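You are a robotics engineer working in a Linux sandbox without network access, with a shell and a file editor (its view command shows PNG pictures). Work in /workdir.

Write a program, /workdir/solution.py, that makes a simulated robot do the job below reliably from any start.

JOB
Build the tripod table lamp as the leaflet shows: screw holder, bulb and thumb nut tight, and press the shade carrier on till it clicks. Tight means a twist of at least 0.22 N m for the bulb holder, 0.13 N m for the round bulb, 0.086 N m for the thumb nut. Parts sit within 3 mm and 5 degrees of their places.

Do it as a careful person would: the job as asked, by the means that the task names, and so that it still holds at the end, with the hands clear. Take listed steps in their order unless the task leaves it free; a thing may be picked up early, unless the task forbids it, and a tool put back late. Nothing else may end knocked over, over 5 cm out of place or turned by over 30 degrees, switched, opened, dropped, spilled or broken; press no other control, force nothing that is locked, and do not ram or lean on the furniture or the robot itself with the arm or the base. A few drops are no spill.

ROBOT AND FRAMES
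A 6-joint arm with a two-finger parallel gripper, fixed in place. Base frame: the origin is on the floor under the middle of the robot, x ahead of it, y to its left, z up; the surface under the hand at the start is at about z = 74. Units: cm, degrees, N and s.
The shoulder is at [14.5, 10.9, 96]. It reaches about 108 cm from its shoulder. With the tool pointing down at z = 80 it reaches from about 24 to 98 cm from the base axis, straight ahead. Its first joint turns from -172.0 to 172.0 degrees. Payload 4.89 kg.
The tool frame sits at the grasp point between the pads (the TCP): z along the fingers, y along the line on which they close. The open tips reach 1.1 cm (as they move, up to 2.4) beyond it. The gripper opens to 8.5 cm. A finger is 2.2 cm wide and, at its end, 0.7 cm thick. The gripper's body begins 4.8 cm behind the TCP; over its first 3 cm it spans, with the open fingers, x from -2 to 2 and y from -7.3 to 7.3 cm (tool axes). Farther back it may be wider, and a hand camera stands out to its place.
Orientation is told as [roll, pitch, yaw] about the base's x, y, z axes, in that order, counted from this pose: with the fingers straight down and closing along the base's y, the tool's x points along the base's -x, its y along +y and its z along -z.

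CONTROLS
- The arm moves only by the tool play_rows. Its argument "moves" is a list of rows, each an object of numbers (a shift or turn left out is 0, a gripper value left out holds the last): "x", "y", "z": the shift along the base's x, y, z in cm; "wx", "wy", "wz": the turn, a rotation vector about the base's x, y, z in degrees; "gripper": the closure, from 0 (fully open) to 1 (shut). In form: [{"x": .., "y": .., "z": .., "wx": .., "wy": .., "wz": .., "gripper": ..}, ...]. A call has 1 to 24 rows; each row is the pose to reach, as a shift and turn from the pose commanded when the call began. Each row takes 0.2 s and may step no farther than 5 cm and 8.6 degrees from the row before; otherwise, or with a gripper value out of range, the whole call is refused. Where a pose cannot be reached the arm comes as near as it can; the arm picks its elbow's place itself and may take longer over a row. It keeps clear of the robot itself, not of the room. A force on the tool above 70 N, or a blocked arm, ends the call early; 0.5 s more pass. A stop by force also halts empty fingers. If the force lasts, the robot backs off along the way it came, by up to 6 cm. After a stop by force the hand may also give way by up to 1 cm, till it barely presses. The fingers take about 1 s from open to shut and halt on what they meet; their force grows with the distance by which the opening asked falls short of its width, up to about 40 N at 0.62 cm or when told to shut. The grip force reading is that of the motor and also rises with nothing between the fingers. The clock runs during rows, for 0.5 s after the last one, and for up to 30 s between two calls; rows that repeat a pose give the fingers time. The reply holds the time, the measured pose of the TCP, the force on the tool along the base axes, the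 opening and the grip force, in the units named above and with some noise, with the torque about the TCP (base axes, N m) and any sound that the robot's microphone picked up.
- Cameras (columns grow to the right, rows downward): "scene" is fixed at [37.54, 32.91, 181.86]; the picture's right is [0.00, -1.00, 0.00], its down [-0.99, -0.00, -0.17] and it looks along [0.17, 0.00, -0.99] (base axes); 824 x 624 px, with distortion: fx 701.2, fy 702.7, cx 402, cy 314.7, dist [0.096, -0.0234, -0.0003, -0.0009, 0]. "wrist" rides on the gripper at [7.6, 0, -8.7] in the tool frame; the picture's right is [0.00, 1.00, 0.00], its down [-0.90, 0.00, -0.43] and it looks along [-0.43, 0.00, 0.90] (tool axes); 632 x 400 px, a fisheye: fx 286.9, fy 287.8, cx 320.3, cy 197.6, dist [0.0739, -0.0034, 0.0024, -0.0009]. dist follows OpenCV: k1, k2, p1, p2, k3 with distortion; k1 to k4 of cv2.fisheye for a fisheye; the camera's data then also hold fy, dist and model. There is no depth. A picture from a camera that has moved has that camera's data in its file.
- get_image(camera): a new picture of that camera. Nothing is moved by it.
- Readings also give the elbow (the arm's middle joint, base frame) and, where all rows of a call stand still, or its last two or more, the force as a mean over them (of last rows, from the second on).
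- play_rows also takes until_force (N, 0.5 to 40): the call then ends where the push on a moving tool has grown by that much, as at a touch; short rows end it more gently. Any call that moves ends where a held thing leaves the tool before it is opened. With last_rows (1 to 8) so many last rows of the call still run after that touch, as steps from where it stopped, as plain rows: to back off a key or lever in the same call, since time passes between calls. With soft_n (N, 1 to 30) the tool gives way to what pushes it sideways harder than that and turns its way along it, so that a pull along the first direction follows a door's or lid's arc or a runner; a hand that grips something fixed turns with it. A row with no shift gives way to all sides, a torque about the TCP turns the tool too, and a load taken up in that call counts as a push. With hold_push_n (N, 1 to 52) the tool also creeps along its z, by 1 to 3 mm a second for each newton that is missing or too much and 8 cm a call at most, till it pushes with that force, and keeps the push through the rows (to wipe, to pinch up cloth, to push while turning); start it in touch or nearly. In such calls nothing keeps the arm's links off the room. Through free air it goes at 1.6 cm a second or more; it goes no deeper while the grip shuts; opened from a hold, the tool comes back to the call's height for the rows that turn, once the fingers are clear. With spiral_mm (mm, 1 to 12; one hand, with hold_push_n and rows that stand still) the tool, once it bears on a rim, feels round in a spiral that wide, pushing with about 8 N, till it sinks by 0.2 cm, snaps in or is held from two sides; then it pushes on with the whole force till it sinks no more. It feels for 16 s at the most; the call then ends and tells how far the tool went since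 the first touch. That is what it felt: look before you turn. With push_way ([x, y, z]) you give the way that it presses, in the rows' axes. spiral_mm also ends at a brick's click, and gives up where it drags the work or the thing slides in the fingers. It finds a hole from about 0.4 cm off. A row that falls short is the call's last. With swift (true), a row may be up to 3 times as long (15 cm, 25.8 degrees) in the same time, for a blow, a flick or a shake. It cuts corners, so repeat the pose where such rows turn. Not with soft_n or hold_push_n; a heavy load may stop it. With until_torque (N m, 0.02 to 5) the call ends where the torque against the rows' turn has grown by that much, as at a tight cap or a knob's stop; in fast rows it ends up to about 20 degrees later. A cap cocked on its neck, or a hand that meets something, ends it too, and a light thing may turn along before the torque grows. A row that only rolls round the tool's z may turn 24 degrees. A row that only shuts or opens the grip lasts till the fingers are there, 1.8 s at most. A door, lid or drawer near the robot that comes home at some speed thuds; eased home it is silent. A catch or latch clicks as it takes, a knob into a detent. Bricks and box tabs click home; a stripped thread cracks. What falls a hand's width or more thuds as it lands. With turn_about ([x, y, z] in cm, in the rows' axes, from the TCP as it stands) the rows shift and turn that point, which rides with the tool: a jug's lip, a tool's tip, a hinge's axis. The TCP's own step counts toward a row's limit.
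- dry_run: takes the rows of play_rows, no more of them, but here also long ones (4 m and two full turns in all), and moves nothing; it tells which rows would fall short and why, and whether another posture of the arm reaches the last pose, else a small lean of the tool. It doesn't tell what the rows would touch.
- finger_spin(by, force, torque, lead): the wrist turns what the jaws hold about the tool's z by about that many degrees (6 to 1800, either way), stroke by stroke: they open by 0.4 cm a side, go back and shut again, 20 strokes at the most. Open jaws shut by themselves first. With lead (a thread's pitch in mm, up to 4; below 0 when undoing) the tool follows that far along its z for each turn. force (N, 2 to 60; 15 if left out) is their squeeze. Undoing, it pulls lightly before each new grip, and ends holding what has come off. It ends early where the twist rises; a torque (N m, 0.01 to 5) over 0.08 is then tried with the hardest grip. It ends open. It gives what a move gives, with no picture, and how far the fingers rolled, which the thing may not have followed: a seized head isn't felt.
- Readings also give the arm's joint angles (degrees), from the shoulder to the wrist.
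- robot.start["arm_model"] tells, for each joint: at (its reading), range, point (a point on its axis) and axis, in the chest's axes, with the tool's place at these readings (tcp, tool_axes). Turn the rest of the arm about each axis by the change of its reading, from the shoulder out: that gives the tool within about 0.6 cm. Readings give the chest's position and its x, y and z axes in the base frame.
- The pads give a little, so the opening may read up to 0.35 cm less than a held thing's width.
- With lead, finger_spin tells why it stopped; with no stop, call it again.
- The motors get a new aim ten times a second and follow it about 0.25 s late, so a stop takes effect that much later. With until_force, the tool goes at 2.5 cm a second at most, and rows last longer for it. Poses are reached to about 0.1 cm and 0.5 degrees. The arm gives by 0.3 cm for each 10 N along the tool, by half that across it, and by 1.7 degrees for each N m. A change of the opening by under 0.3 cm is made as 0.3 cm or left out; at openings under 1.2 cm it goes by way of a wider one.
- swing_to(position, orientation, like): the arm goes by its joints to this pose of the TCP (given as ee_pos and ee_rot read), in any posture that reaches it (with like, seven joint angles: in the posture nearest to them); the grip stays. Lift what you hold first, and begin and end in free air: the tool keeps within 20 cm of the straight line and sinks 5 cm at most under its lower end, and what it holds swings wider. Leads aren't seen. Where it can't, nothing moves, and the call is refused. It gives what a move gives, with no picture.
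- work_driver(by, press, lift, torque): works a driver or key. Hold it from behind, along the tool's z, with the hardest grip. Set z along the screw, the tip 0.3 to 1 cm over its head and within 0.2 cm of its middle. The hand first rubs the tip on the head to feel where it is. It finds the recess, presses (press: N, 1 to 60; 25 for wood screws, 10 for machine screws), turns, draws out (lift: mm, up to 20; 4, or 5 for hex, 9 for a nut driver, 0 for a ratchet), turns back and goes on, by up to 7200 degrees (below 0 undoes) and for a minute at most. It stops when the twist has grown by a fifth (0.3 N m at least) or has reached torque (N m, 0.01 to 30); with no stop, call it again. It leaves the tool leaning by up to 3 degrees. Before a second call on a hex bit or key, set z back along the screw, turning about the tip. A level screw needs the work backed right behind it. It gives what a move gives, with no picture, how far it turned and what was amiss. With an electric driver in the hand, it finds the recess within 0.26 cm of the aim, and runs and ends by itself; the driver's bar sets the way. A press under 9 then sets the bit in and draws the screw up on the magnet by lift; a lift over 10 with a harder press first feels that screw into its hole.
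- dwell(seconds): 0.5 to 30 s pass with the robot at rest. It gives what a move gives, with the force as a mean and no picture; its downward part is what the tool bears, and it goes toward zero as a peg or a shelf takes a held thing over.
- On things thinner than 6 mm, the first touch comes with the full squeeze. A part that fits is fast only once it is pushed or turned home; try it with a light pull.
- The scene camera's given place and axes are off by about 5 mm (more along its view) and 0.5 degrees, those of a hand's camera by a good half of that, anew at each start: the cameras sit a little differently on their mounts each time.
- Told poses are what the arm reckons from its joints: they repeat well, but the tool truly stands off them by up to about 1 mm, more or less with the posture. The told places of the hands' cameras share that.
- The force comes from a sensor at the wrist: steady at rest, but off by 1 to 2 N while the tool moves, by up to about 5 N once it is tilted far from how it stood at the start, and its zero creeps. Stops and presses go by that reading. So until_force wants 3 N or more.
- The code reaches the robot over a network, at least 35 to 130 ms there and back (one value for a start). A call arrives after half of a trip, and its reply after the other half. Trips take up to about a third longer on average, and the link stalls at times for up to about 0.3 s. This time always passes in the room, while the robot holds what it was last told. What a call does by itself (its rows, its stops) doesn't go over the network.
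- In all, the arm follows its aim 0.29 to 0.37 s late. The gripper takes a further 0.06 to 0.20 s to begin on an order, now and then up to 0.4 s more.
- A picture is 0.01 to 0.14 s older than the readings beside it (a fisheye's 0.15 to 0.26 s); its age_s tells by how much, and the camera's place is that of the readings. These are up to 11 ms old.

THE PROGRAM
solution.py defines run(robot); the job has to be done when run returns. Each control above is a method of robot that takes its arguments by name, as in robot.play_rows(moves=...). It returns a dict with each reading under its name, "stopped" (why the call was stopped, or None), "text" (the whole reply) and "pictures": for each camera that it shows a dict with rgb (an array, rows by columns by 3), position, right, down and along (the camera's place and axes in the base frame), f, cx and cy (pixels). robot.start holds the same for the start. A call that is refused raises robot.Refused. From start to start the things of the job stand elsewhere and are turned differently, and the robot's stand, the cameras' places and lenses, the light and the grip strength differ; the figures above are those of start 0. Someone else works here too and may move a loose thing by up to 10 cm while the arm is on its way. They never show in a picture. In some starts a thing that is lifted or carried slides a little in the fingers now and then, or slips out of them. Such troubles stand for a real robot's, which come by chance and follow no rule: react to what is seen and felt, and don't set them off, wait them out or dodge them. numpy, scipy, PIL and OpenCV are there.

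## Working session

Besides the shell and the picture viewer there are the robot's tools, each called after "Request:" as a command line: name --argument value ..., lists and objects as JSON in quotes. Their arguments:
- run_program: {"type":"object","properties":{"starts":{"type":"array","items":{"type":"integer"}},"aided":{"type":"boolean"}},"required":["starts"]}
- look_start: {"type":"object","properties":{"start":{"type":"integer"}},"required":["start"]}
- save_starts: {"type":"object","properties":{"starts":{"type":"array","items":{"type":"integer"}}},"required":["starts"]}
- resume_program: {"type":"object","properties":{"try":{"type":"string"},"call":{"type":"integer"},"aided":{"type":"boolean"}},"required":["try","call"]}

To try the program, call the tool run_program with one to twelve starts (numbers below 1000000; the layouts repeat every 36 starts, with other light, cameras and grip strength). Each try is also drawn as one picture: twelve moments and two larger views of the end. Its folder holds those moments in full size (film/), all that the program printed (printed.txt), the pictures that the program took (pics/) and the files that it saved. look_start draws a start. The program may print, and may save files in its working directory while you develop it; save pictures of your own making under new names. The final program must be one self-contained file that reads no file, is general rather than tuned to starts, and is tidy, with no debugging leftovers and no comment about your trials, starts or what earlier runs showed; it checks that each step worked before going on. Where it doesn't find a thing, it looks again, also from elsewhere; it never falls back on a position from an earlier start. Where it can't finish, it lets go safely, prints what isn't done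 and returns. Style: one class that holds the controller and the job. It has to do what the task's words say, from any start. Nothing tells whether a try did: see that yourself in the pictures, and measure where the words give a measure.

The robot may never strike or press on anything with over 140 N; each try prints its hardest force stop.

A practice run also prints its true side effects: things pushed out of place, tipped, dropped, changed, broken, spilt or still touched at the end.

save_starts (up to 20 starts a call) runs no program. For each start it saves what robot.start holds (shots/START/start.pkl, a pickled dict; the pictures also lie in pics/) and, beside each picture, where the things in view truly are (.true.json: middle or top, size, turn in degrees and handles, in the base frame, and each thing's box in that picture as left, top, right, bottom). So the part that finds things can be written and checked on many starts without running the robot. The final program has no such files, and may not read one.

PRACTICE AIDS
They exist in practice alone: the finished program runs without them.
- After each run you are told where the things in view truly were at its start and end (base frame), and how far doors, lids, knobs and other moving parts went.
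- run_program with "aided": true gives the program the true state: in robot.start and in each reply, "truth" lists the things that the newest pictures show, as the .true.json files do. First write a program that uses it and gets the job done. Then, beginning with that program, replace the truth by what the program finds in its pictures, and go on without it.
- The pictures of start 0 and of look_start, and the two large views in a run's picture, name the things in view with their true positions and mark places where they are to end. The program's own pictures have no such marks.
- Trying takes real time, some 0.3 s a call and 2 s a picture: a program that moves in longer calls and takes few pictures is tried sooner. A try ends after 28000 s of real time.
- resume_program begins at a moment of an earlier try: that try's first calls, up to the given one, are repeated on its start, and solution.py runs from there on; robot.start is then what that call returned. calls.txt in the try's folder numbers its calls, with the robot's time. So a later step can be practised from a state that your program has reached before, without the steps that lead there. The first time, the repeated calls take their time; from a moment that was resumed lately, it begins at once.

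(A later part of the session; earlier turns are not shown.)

View /workdir/tmp/m.png

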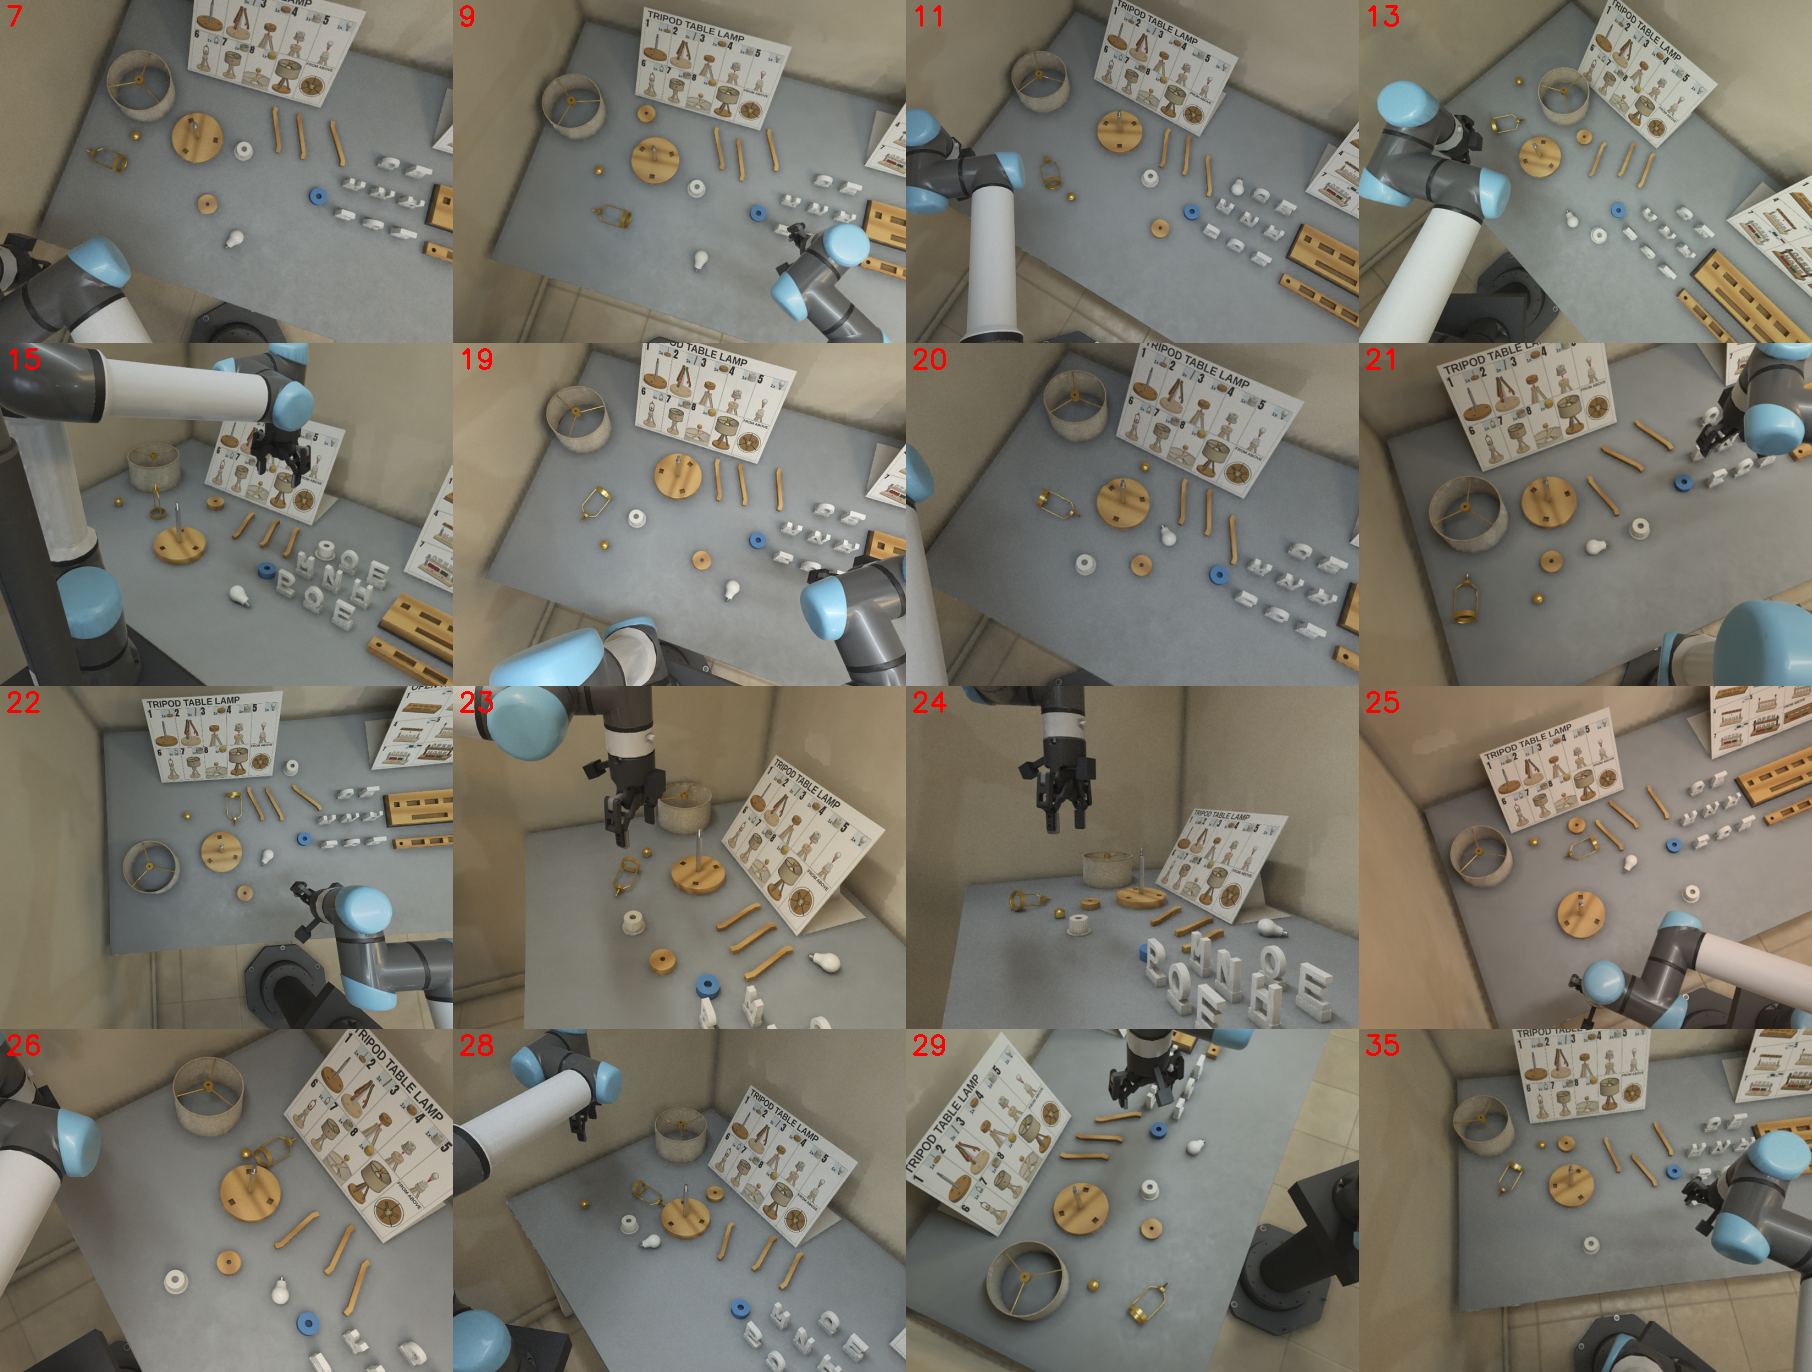

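```bash
cd /workdir; cat > tmp/lay.py <<'E'
import pickle, json, numpy as np, cv2
def things(i):
    T={}
    for c in ('scene','wrist'):
        for t in json.load(open(f'/workdir/shots/{i}/pics/000_{c}.true.json'))['things']:
            T[(t['name'],tuple(t['centre']))]=t
    return list(T.values())
if __name__=='__main__':
  W=[]
  for i in range(36):
    T=things(i)
    im=np.full((300,330,3),255,np.uint8)
    P=lambda p:(int(250-p[1]*2.2),int(260-p[0]*2.2))
    cv2.circle(im,P((0,0)),20,(0,0,0),1)
    for r in (50,98): cv2.circle(im,P((0,0)),int(r*2.2),(220,220,220),1)
    col={'lamp foot':(0,120,200),'thumb nut':(0,200,200),'lamp leg':(0,80,160),'bulb stand':(255,0,0),'bulb holder':(90,90,90),'block letter':(190,190,190),'drum shade':(100,150,100),'shade carrier':(0,180,0),'round bulb':(255,0,255),'lamp hub':(0,0,255)}
    for t in T:
        c=np.array(t['centre']);a=np.radians(t['yaw'])
        if t['name']=='lamp leg':
            d=np.array([-np.sin(a),np.cos(a),0])*6.6; cv2.line(im,P(c-d),P(c+d),col[t['name']],3)
        else: cv2.circle(im,P(c),int(max(t['size'][0],12 if 'carrier' in t['name'] else 0)*1.1),col[t['name']],2)
    cv2.putText(im,str(i),(5,25),0,0.8,(0,0,255),2); W.append(im)
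  cv2.imwrite('tmp/m.png',np.vstack([np.hstack(W[k:k+6]) for k in range(0,36,6)]))
  R={}
  for i in range(36):
    for t in things(i):
        c=t['centre'];R.setdefault(t['name'],[]).append((np.hypot(c[0],c[1]),np.degrees(np.arctan2(c[1],c[0])),*t['size'],t['tilt'],t['foot_top_z'][0]))
  for k,v in R.items(): v=np.array(v);print(k,len(v),v.min(0).round(1),v.max(0).round(1))
E
python3 tmp/lay.py
cat > solution.py <<'E'
import numpy as np, pickle, cv2, time
from scipy.spatial.transform import Rotation as Rot
R0=np.diag([-1.,1,-1])
class C:
    def __init__(s,robot):
        s.r=robot; s.last=robot.start; s.p,s.R=s.pose(); s.n=0; s.shots=[]
    def pose(s):
        return np.array(s.last['ee_pos']), Rot.from_euler('xyz',s.last['ee_rot'],degrees=True).as_matrix()@R0
    def move(s,p,R,g=None,**kw):
        p=np.array(p,float)
        d=p-s.p; w=Rot.from_matrix(R@s.R.T).as_rotvec(degrees=True)
        n=max(1,int(np.ceil(max(np.linalg.norm(d)/4.5,np.linalg.norm(w)/8))))
        k=0
        while k<n:
            m=min(22,n-k); rows=[]
            for i in range(1,m+1):
                r=dict(zip(('x','y','z','wx','wy','wz'),map(float,np.r_[d,w]*i/n)))
                if g is not None: r['gripper']=g
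                rows.append(r)
            s.last=s.r.play_rows(moves=rows+[rows[-1]],**kw); k+=m
        s.p,s.R=p,R
        if s.last['stopped']: print('STOP',s.last['stopped'])
    def shot(s,name):
        t=time.time()
        r=s.r.get_image(camera='wrist'); p=dict(r['pictures']['wrist']); p['name']=name; p['ee']=(s.last['ee_pos'],s.last['ee_rot']); p['q']=s.last['joint angles']
        s.shots.append(p); pickle.dump(s.shots,open('shots.pkl','wb')); print(name,time.time()-t,s.last['ee_pos'],s.last['ee_rot'],s.last['joint angles'])
        return r
def Rz(a): return Rot.from_euler('z',a,degrees=True).as_matrix()
def Ry(a): return Rot.from_euler('y',a,degrees=True).as_matrix()
def run(robot):
    c=C(robot)
    T=robot.start['truth']; print(T)
    t=time.time()
    c.move([60,10,100],R0)
    print(time.time()-t,{k:v for k,v in c.last.items() if k not in('pictures','truth')}, type(c.last['pictures']), list(c.last['pictures']))
    r=c.shot('over'); print({k:v for k,v in r.items() if k not in('pictures',)})
    print(robot.dry_run(moves=[dict(x=80)]))
    def view(name,target,dist,yaw,tilt):
        R=Rz(yaw)@Ry(-tilt)@R0
        p=np.array(target)-R@np.array([0,0,dist])
        up=max(c.p[2],p[2],96)
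        c.move([c.p[0],c.p[1],up],c.R); c.move([p[0],p[1],up],R); c.move(p,R); c.shot(name)
    view('leg',[66.9,6.8,75],5,0,-20)
    view('leg2',[66.9,6.8,75],4,90,-20)
    view('leg3',[66.9,6.8,75],4,0,30)
    view('hub',[48.6,31.4,75],5,0,0)
    view('hub2',[48.6,31.4,75],5,90,35)
    view('holder',[41.1,11.6,76],5,0,-20)
    view('holder2',[41.1,11.6,76],5,90,40)
    view('bulb',[50.6,6.4,75.5],5,0,-20)
    view('bulb2',[50.6,6.4,75.5],5,0,40)
    view('stand',[56,-4.5,75.5],5,0,-20)
    view('stand2',[56,-4.5,75.5],5,0,20)
    view('carr',[49.5,47.7,76],7,0,-20)
    view('carr2',[49.5,47.7,76],7,90,20)
    view('carr3',[49.5,47.7,76],7,0,30)
    view('nut',[61.6,61.4,75],5,0,0)
    view('nut2',[61.6,61.4,75],4,0,40)
    view('shade',[77.4,56,84],7,30,0)
    view('foot',[66.3,32.4,88],7,0,-20)
    view('foot2',[66.3,32.4,87],8,0,30)
    view('foot3',[66.3,32.4,78],11,0,45)
    view('leaf',[90,15,88],14,0,40)
    view('leaf2',[90,25,84],10,0,35)
    view('leaf3',[90,8,84],10,0,35)
E
```

```text
lamp foot 36 [52.6 12.4 15.  15.  16.2  0.  74. ] [90.9 81.6 15.  15.  16.2  0.  74. ]
lamp leg 108 [ 61.9 -12.6   5.3   1.5  13.2  90.   74. ] [92.3 63.3  5.3  1.5 13.2 90.  74. ]
lamp hub 36 [44.8 -0.4  5.7  5.7  2.   0.  74. ] [97.3 78.2  5.7  5.7  2.   0.  74. ]
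drum shade 36 [80.4 28.3 17.7 17.7 10.6  0.  74. ] [102.   86.1  17.7  17.7  10.6   0.   74. ]
bulb holder 36 [38.2 -9.8  5.6  5.6  3.6  0.  74. ] [98.4 68.2  5.6  5.6  3.6  0.  74. ]
round bulb 36 [ 40.4 -15.8   3.8   3.8   6.7   0.   72.3] [107.8  70.3   3.8   3.8   6.7  74.   74.4]
shade carrier 36 [50.8 18.6  5.6  5.5 12.   0.  70.9] [ 98.1  89.7   5.6   5.5  12.  101.   74. ]
thumb nut 36 [49.1 26.4  2.7  2.7  2.4  0.  74. ] [93.9 92.   2.7  2.7  2.4  0.  74. ]
block letter 76 [ 53.5 -36.    4.4   1.8   6.9   0.   74. ] [87.4 38.7  4.4  1.8  6.9  0.  74. ]
bulb stand 18 [ 56.2 -14.5   4.8   4.8   2.    0.   74. ] [77.4 45.4  4.8  4.8  2.   0.  74. ]
```

View /workdir/tmp/m.png

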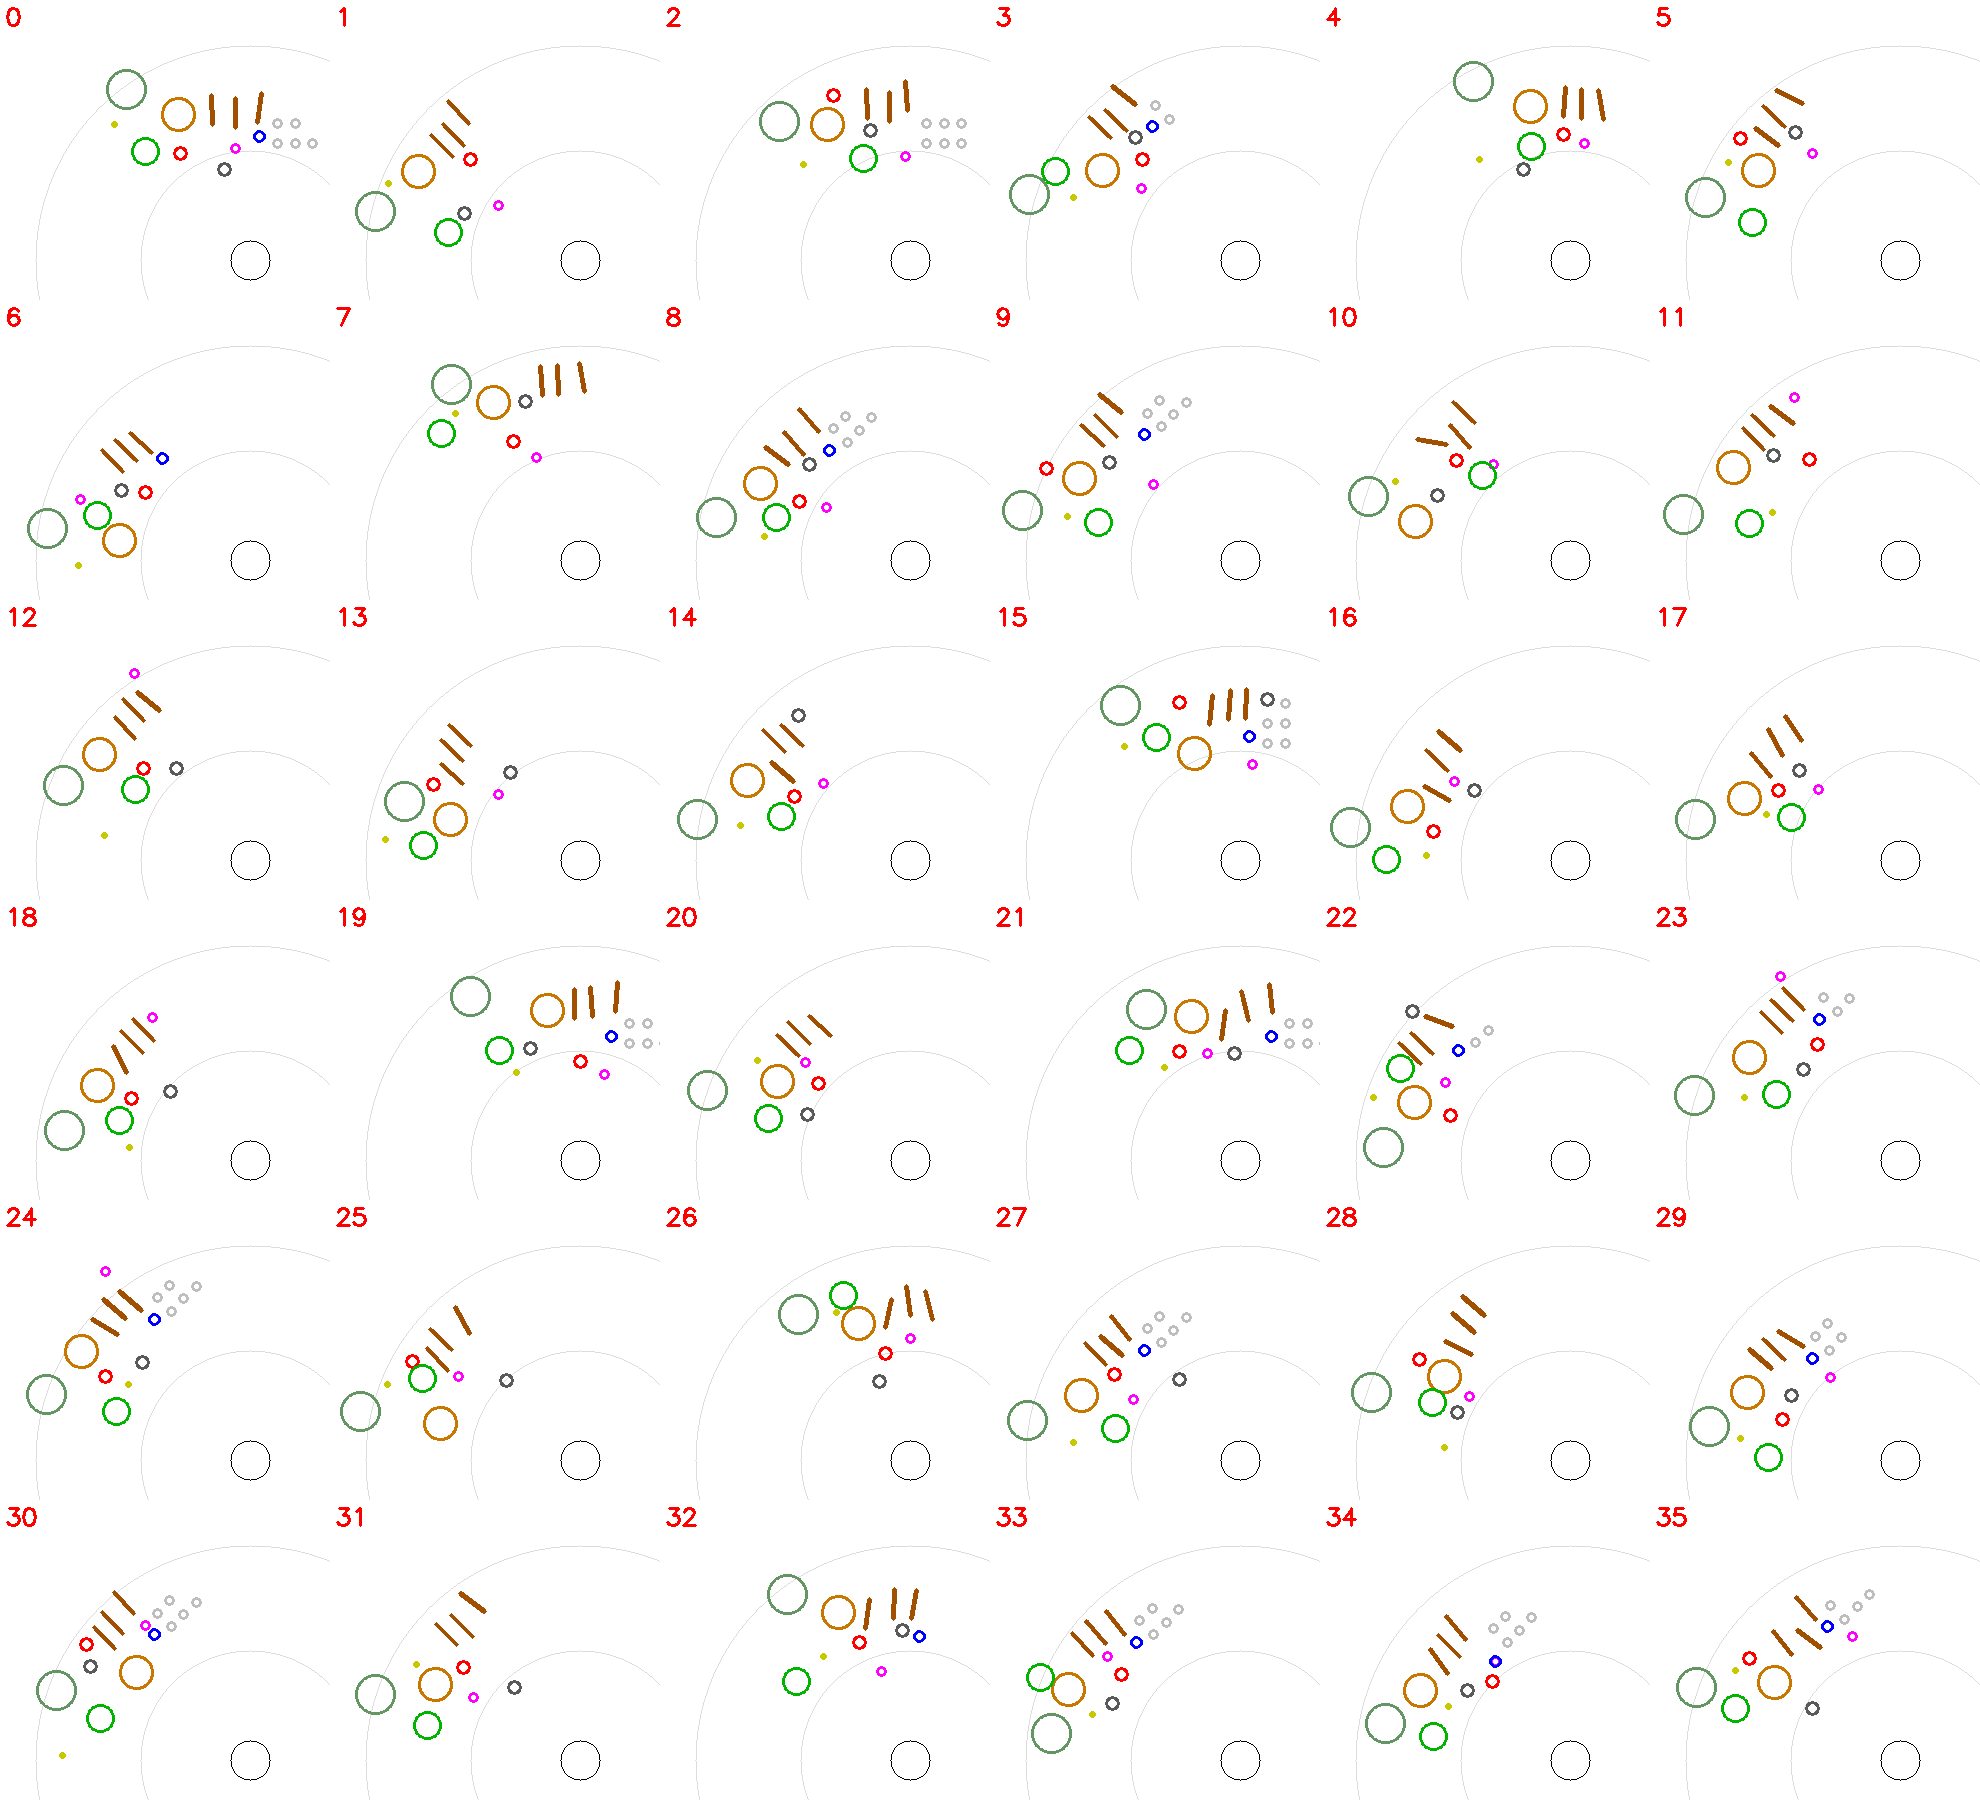

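Request:
run_program --starts '[0]' --aided true

```text
start 0: the program ran to its end; ended at 141 s after 95 calls; force stops 0; side effects: none; picture: runs/004_start0/film.png
truly, at the start (base frame, cm): lamp foot middle [66.3, 32.4, 82.1], turned -66.0 degrees; lamp leg middle [68.3, 17.3, 74.7], turned -88.0 degrees; lamp leg middle [66.9, 6.8, 74.7], turned -90.0 degrees; lamp leg middle [69.1, -4.3, 74.7], turned -98.0 degrees; lamp hub middle [48.6, 31.4, 75.0], turned -42.0 degrees; drum shade middle [77.4, 56.0, 79.3], turned 176.0 degrees; bulb holder middle [41.1, 11.6, 75.8], turned 0.0 degrees; round bulb middle [50.6, 6.4, 75.5], turned 42.0 degrees; shade carrier middle [49.5, 47.7, 75.8], turned 8.0 degrees; thumb nut middle [61.6, 61.4, 75.2], turned 57.0 degrees; block letter middle [53.0, -12.5, 77.4], turned -90.0 degrees; block letter middle [53.0, -20.5, 77.4], turned -90.0 degrees; bulb stand middle [56.0, -4.5, 75.0], turned -90.0 degrees; block letter middle [62.0, -12.5, 77.4], turned -90.0 degrees; block letter middle [53.0, -28.5, 77.4], turned -90.0 degrees; block letter middle [62.0, -20.5, 77.4], turned -90.0 degrees
truly, at the end (base frame, cm): lamp foot middle [66.3, 32.4, 82.1], turned -66.0 degrees; lamp leg middle [68.3, 17.3, 74.7], turned -88.0 degrees; lamp leg middle [59.2, 1.3, 74.7], turned -90.0 degrees; lamp leg middle [69.1, -4.3, 74.7], turned -98.0 degrees; lamp hub middle [48.6, 31.4, 75.0], turned -42.0 degrees; drum shade middle [77.4, 56.0, 79.3], turned 176.0 degrees; bulb holder middle [41.1, 11.6, 75.8], turned 0.0 degrees; round bulb middle [50.6, 6.4, 75.5], turned 42.0 degrees; shade carrier middle [49.5, 47.7, 75.8], turned 8.0 degrees; thumb nut middle [61.6, 61.4, 75.2], turned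 57.0 degrees; lamp leaflet middle [89.6, 16.3, 87.3], turned -91.0 degrees; block letter middle [62.0, -12.5, 77.4], turned -90.0 degrees; bulb stand middle [56.0, -4.5, 75.0], turned -90.0 degrees; block letter middle [53.0, -12.5, 77.4], turned -90.0 degrees; block letter middle [71.0, -28.5, 77.4], turned -90.0 degrees; block letter middle [62.0, -28.5, 77.4], turned -90.0 degrees
ctures': {}}
leg 0.75339674949646 [68.59, 6.81, 79.69] [-0.2, 20.0, 0.0] [-5.3, 41.4, 0.0, 82.8, 104.3, 92.0, -5.0]
leg2 0.8244373798370361 [66.84, 8.15, 78.76] [-0.1, 19.8, 90.1] [2.8, 35.8, 0.0, 101.4, 136.3, 109.8, -87.2]
leg3 0.8034090995788574 [64.88, 6.77, 78.45] [0.1, -30.2, 0.0] [-8.3, 33.7, 0.0, 126.9, 190.5, 85.7, -7.2]
hub 0.7224798202514648 [48.53, 31.36, 80.0] [0.1, -0.1, -0.2] [21.7, 23.4, 0.0, 118.5, 142.0, 89.9, 21.9]
hub2 0.8178763389587402 [48.55, 28.5, 79.13] [0.1, -35.3, 89.8] [1.5, 24.3, 0.0, 132.5, 157.8, 54.7, -88.0]
holder 0.9106042385101318 [42.74, 11.56, 80.71] [-0.1, 20.0, -0.1] [-2.3, 14.1, 0.0, 126.7, 120.7, 90.8, -2.1]
holder2 0.79024338722229 [41.06, 8.4, 79.85] [0.2, -40.1, 89.9] [-33.5, 9.6, 0.0, 144.6, 129.2, 57.6, -130.9]
bulb 0.7975988388061523 [52.25, 6.4, 80.22] [0.0, 20.2, 0.0] [-7.4, 23.7, 0.0, 113.1, 116.7, 92.5, -7.0]
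bulb2 0.9618752002716064 [47.37, 6.38, 79.36] [0.1, -40.0, -0.1] [-16.4, 38.8, 0.0, 158.2, 235.8, 79.5, -12.6]
stand 0.810276985168457 [57.66, -4.54, 80.16] [0.2, 19.8, -0.1] [-17.3, 29.0, 0.0, 104.5, 114.5, 95.6, -16.3]
stand2 0.7646064758300781 [54.24, -4.49, 80.2] [0.0, -19.9, -0.1] [-25.8, 18.9, 0.0, 139.1, 176.0, 81.5, -24.4]
carr 0.8002216815948486 [51.87, 47.7, 82.61] [0.1, 19.9, 0.0] [30.7, 40.5, 0.0, 80.2, 103.4, 79.9, 29.2]
carr2 0.7677888870239258 [49.5, 45.3, 82.6] [0.1, -19.9, 90.0] [26.9, 28.2, 0.0, 111.0, 148.4, 72.3, -61.7]
carr3 0.7558622360229492 [45.97, 47.65, 82.06] [-0.2, -30.1, 0.0] [45.7, 32.2, 0.0, 114.3, 168.4, 111.1, 41.6]
nut 0.7491984367370605 [61.51, 61.33, 79.99] [-0.1, -0.2, -0.1] [38.6, 56.6, 0.0, 56.2, 112.9, 90.2, 38.7]
nut2 0.7280454635620117 [58.97, 61.36, 78.07] [0.2, -39.9, 0.0] [47.8, 55.3, 0.0, 81.4, 166.1, 118.3, 40.2]
shade 0.7899050712585449 [76.39, 56.09, 90.97] [-0.4, -2.0, 28.6] [30.1, 66.7, 0.0, 20.4, 89.1, 90.4, 1.5]
foot 1.0924882888793945 [67.62, 32.54, 94.55] [-1.0, 17.8, -1.7] [15.3, 40.0, 0.0, 61.8, 84.4, 85.8, 16.1]
foot2 0.838606595993042 [61.23, 32.56, 93.9] [0.4, -32.2, -1.7] [23.2, 19.8, 0.0, 112.9, 162.6, 102.6, 21.4]
foot3 0.7973971366882324 [57.47, 32.53, 85.75] [1.2, -47.1, -2.1] [27.5, 32.9, 0.0, 125.1, 201.6, 110.1, 21.0]
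leaf 1.1755080223083496 [79.94, 15.14, 98.66] [0.6, -42.1, -1.8] [2.0, 27.5, 0.0, 99.8, 169.4, 91.9, 2.8]
leaf2 0.8446187973022461 [83.21, 25.14, 92.13] [0.5, -37.4, -1.8] [10.7, 39.1, 0.0, 87.9, 163.8, 97.1, 9.9]
leaf3 0.8819122314453125 [83.22, 8.16, 92.18] [0.5, -37.2, -1.8] [-4.6, 34.5, 0.0, 96.3, 167.9, 87.8, -2.3]
```

```bash
cd /workdir; ls runs/004_start0 runs/004_start0/pics | head -30; cut -c1-1500 runs/004_start0/printed.txt | sed -n 2,6p | cut -c1-1200; head -5 runs/004_start0/calls.txt | cut -c1-300; cat > tmp/mont.py <<'E'
import cv2, numpy as np, pickle, sys
def mont(ims,name,cols=3):
    h=max(i.shape[0] for i in ims); w=max(i.shape[1] for i in ims)
    ims=[cv2.copyMakeBorder(i,0,h-i.shape[0],0,w-i.shape[1],0) for i in ims]
    while len(ims)%cols: ims.append(np.zeros_like(ims[0]))
    cv2.imwrite(name,np.vstack([np.hstack(ims[k:k+cols]) for k in range(0,len(ims),cols)]))
E
cat > tmp/a.py <<'E'
from mont import *
S=pickle.load(open('runs/004_start0/shots.pkl','rb'))
ims=[]
for p in S:
    im=p['rgb'][:,:,::-1].copy(); cv2.putText(im,p['name'],(5,25),0,0.8,(0,0,255),2); ims.append(im)
mont(ims[:12],'tmp/m.png');mont(ims[12:],'tmp/m2.png')
E
python3 tmp/a.py
```

```text
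runs/004_start0:
calls.txt
film
film.png
pics
printed.txt
shots.pkl
solution.py

runs/004_start0/pics:
000_scene.json
000_scene.png
000_wrist.json
000_wrist.png
002_wrist.json
002_wrist.png
008_wrist.json
008_wrist.png
013_wrist.json
013_wrist.png
018_wrist.json
018_wrist.png
023_wrist.json
023_wrist.png
028_wrist.json
028_wrist.png
033_wrist.json
033_wrist.png
038_wrist.json
038_wrist.png
0.580197811126709 {'stopped': None, 'text': "t: 2.5\nee_pos: [59.97, 10.01, 100.03]\nee_rot: [0.0, 0.0, 0.0]\nwrist_force: [-0.2, -0.7, 0.2]\nft_torque: [0.09, -0.02, -0.02]\nfinger_gap: 8.52\ngrip_force: 0.2\njoint angles: [-3.6, 8.8, 0.0, 101.7, 110.5, 90.0, -3.6]\nelbow: [12.6, 0.3, 137.99]\njoints allow a turn about the tool's z of: [170.0, -170.0]\nchest position: [-0.0, -0.0, 96.0]\nchest axes: [[1.0, 0.0001, 0.0], [-0.0001, 1.0, 0.0], [0.0, 0.0, 1.0]]", 't': 2.5, 'ee_pos': [59.97, 10.01, 100.03], 'ee_rot': [0.0, 0.0, 0.0], 'wrist_force': [-0.2, -0.7, 0.2], 'ft_torque': [0.09, -0.02, -0.02], 'finger_gap': 8.52, 'grip_force': 0.2, 'joint angles': [-3.6, 8.8, 0.0, 101.7, 110.5, 90.0, -3.6], 'elbow': [12.6, 0.3, 137.99], "joints allow a turn about the tool's z of": [170.0, -170.0], 'chest position': [-0.0, -0.0, 96.0], 'chest axes': [[1.0, 0.0001, 0.0], [-0.0001, 1.0, 0.0], [0.0, 0.0, 1.0]]} <class 'dict'> []
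over 0.8555018901824951 [59.97, 10.01, 100.03] [0.0, 0.0, 0.0] [-3.6, 8.8, 0.0, 101.7, 110.5, 90.0, -3.6]
{'stopped': None, 'text': 'taken', 'taken': '', 'truth': [{'name': 'lamp foot', 'centre': [66.3, 32.4, 82.1], 'size': [15.0, 15.0, 16.2], 'yaw': -66.0, 'tilt': 0, 'foot_top_z': [74.0, 90.2]}, {'name': 'lamp leg', 'centre': [68.3, 17.3, 74.7], 'size': [5.3, 1.5, 13.2], 'yaw': -88.0, 'tilt': 90, 'foot_top_z': [74.0, 75.5]}, {'name': 'lamp leg', 'centre': [66.9, 6.8, 74.7], 'size': [5.3, 1.5, 13.2], 'yaw': -90.0, 'tilt': 90, 'foot_top_z': [74.0, 75.5]}, {'name': 'lamp leg', 'centre': [69.1, -4.3, 74.7], 'size': [5.3, 1.5, 13.2], 'yaw': -98.0, 'tilt': 90, 'foot_top_z': [74.0, 75.5]}, {'name': 'lamp hub', 'centre': [48.6, 31.4, 75.0], 'size': [5.7, 5.7, 2.0], 'yaw': -42.0, 'tilt': 0, 'foot_top_z': [74.0, 76.0]}, {'name': 'drum shade', 'centre': [77.4, 56.0, 79.3], 'size': [17.7, 17.7, 10.6], 'yaw': 176.0, 'tilt': 0, 'foot_top_z': [74.0, 84.6]}, {'name': 'bulb holder', 'centre': [41.1, 11.6, 75.8], 'size': [5.6, 5.6, 3.6], 'yaw': 0.0, 'tilt': 0, 'foot_top_z': [74.0, 77.6]}, {'name': 'round bulb', 'centre': [50.6, 6.4, 75.5], 'size': [3.8, 3.8, 6.7], 'yaw': 42.0, 'tilt': 74, 'foot_top_z': [72.3, 78.7]}, {'name': 'shade carrier', 'centre': [49.5, 47.7, 75.8], 'size': [5.6, 5.5, 12.0], 'yaw
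{'stopped': None, 'text': 'would fall short: row 1 (row 1: joint 3 at its end (1 is at the shoulder); short by 46.8 cm and 0.0 degrees; no clear posture reaches the last pose from here)', 'would fall short': 'row 1 (row 1: joint 3 at its end (1 is at the shoulder); short by 46.8 cm and 0.0 degrees; no clear posture reaches the last pose from here)', 'truth': [{'name': 'lamp foot', 'centre': [66.3, 32.4, 82.1], 'size': [15.0, 15.0, 16.2], 'yaw': -66.0, 'tilt': 0, 'foot_top_z': [74.0, 90.2]}, {'name': 'lamp leg', 'centre': [68.3, 17.3, 74.7], 'size': [5.3, 1.5, 13.2], 'yaw': -88.0, 'tilt': 90, 'foot_top_z': [74.0, 75.5]}, {'name': 'lamp leg', 'centre': [66.9, 6.8, 74.7], 'size': [5.3, 1.5, 13.2], 'yaw': -90.0, 'tilt': 90, 'foot_top_z': [74.0, 75.5]}, {'name': 'lamp leg', 'centre': [69.1, -4.3, 74.7], 'size': [5.3, 1.5, 13.2], 'yaw': -98.0, 'tilt': 90, 'foot_top_z': [74.0, 75.5]}, {'name': 'lamp hub', 'centre': [48.6, 31.4, 75.0], 'size': [5.7, 5.7, 2.0], 'yaw': -42.0, 'tilt': 0, 'foot_top_z': [74.0, 76.0]}, {'name': 'drum shade', 'centre': [77.4, 56.0, 79.3], 'size': [17.7, 17.7, 10.6], 'yaw': 176.0, 'tilt': 0, 'foot_top_z': [74.0, 84.6]}, {'name': 'bulb holder', 'centre': [41.1, 11.
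leg 0.75339674949646 [68.59, 6.81, 79.69] [-0.2, 20.0, 0.0] [-5.3, 41.4, 0.0, 82.8, 104.3, 92.0, -5.0]
1 2.5 s play_rows
2 2.6 s get_image
3 2.7 s dry_run
4 3.9 s play_rows
5 5.5 s play_rows
```

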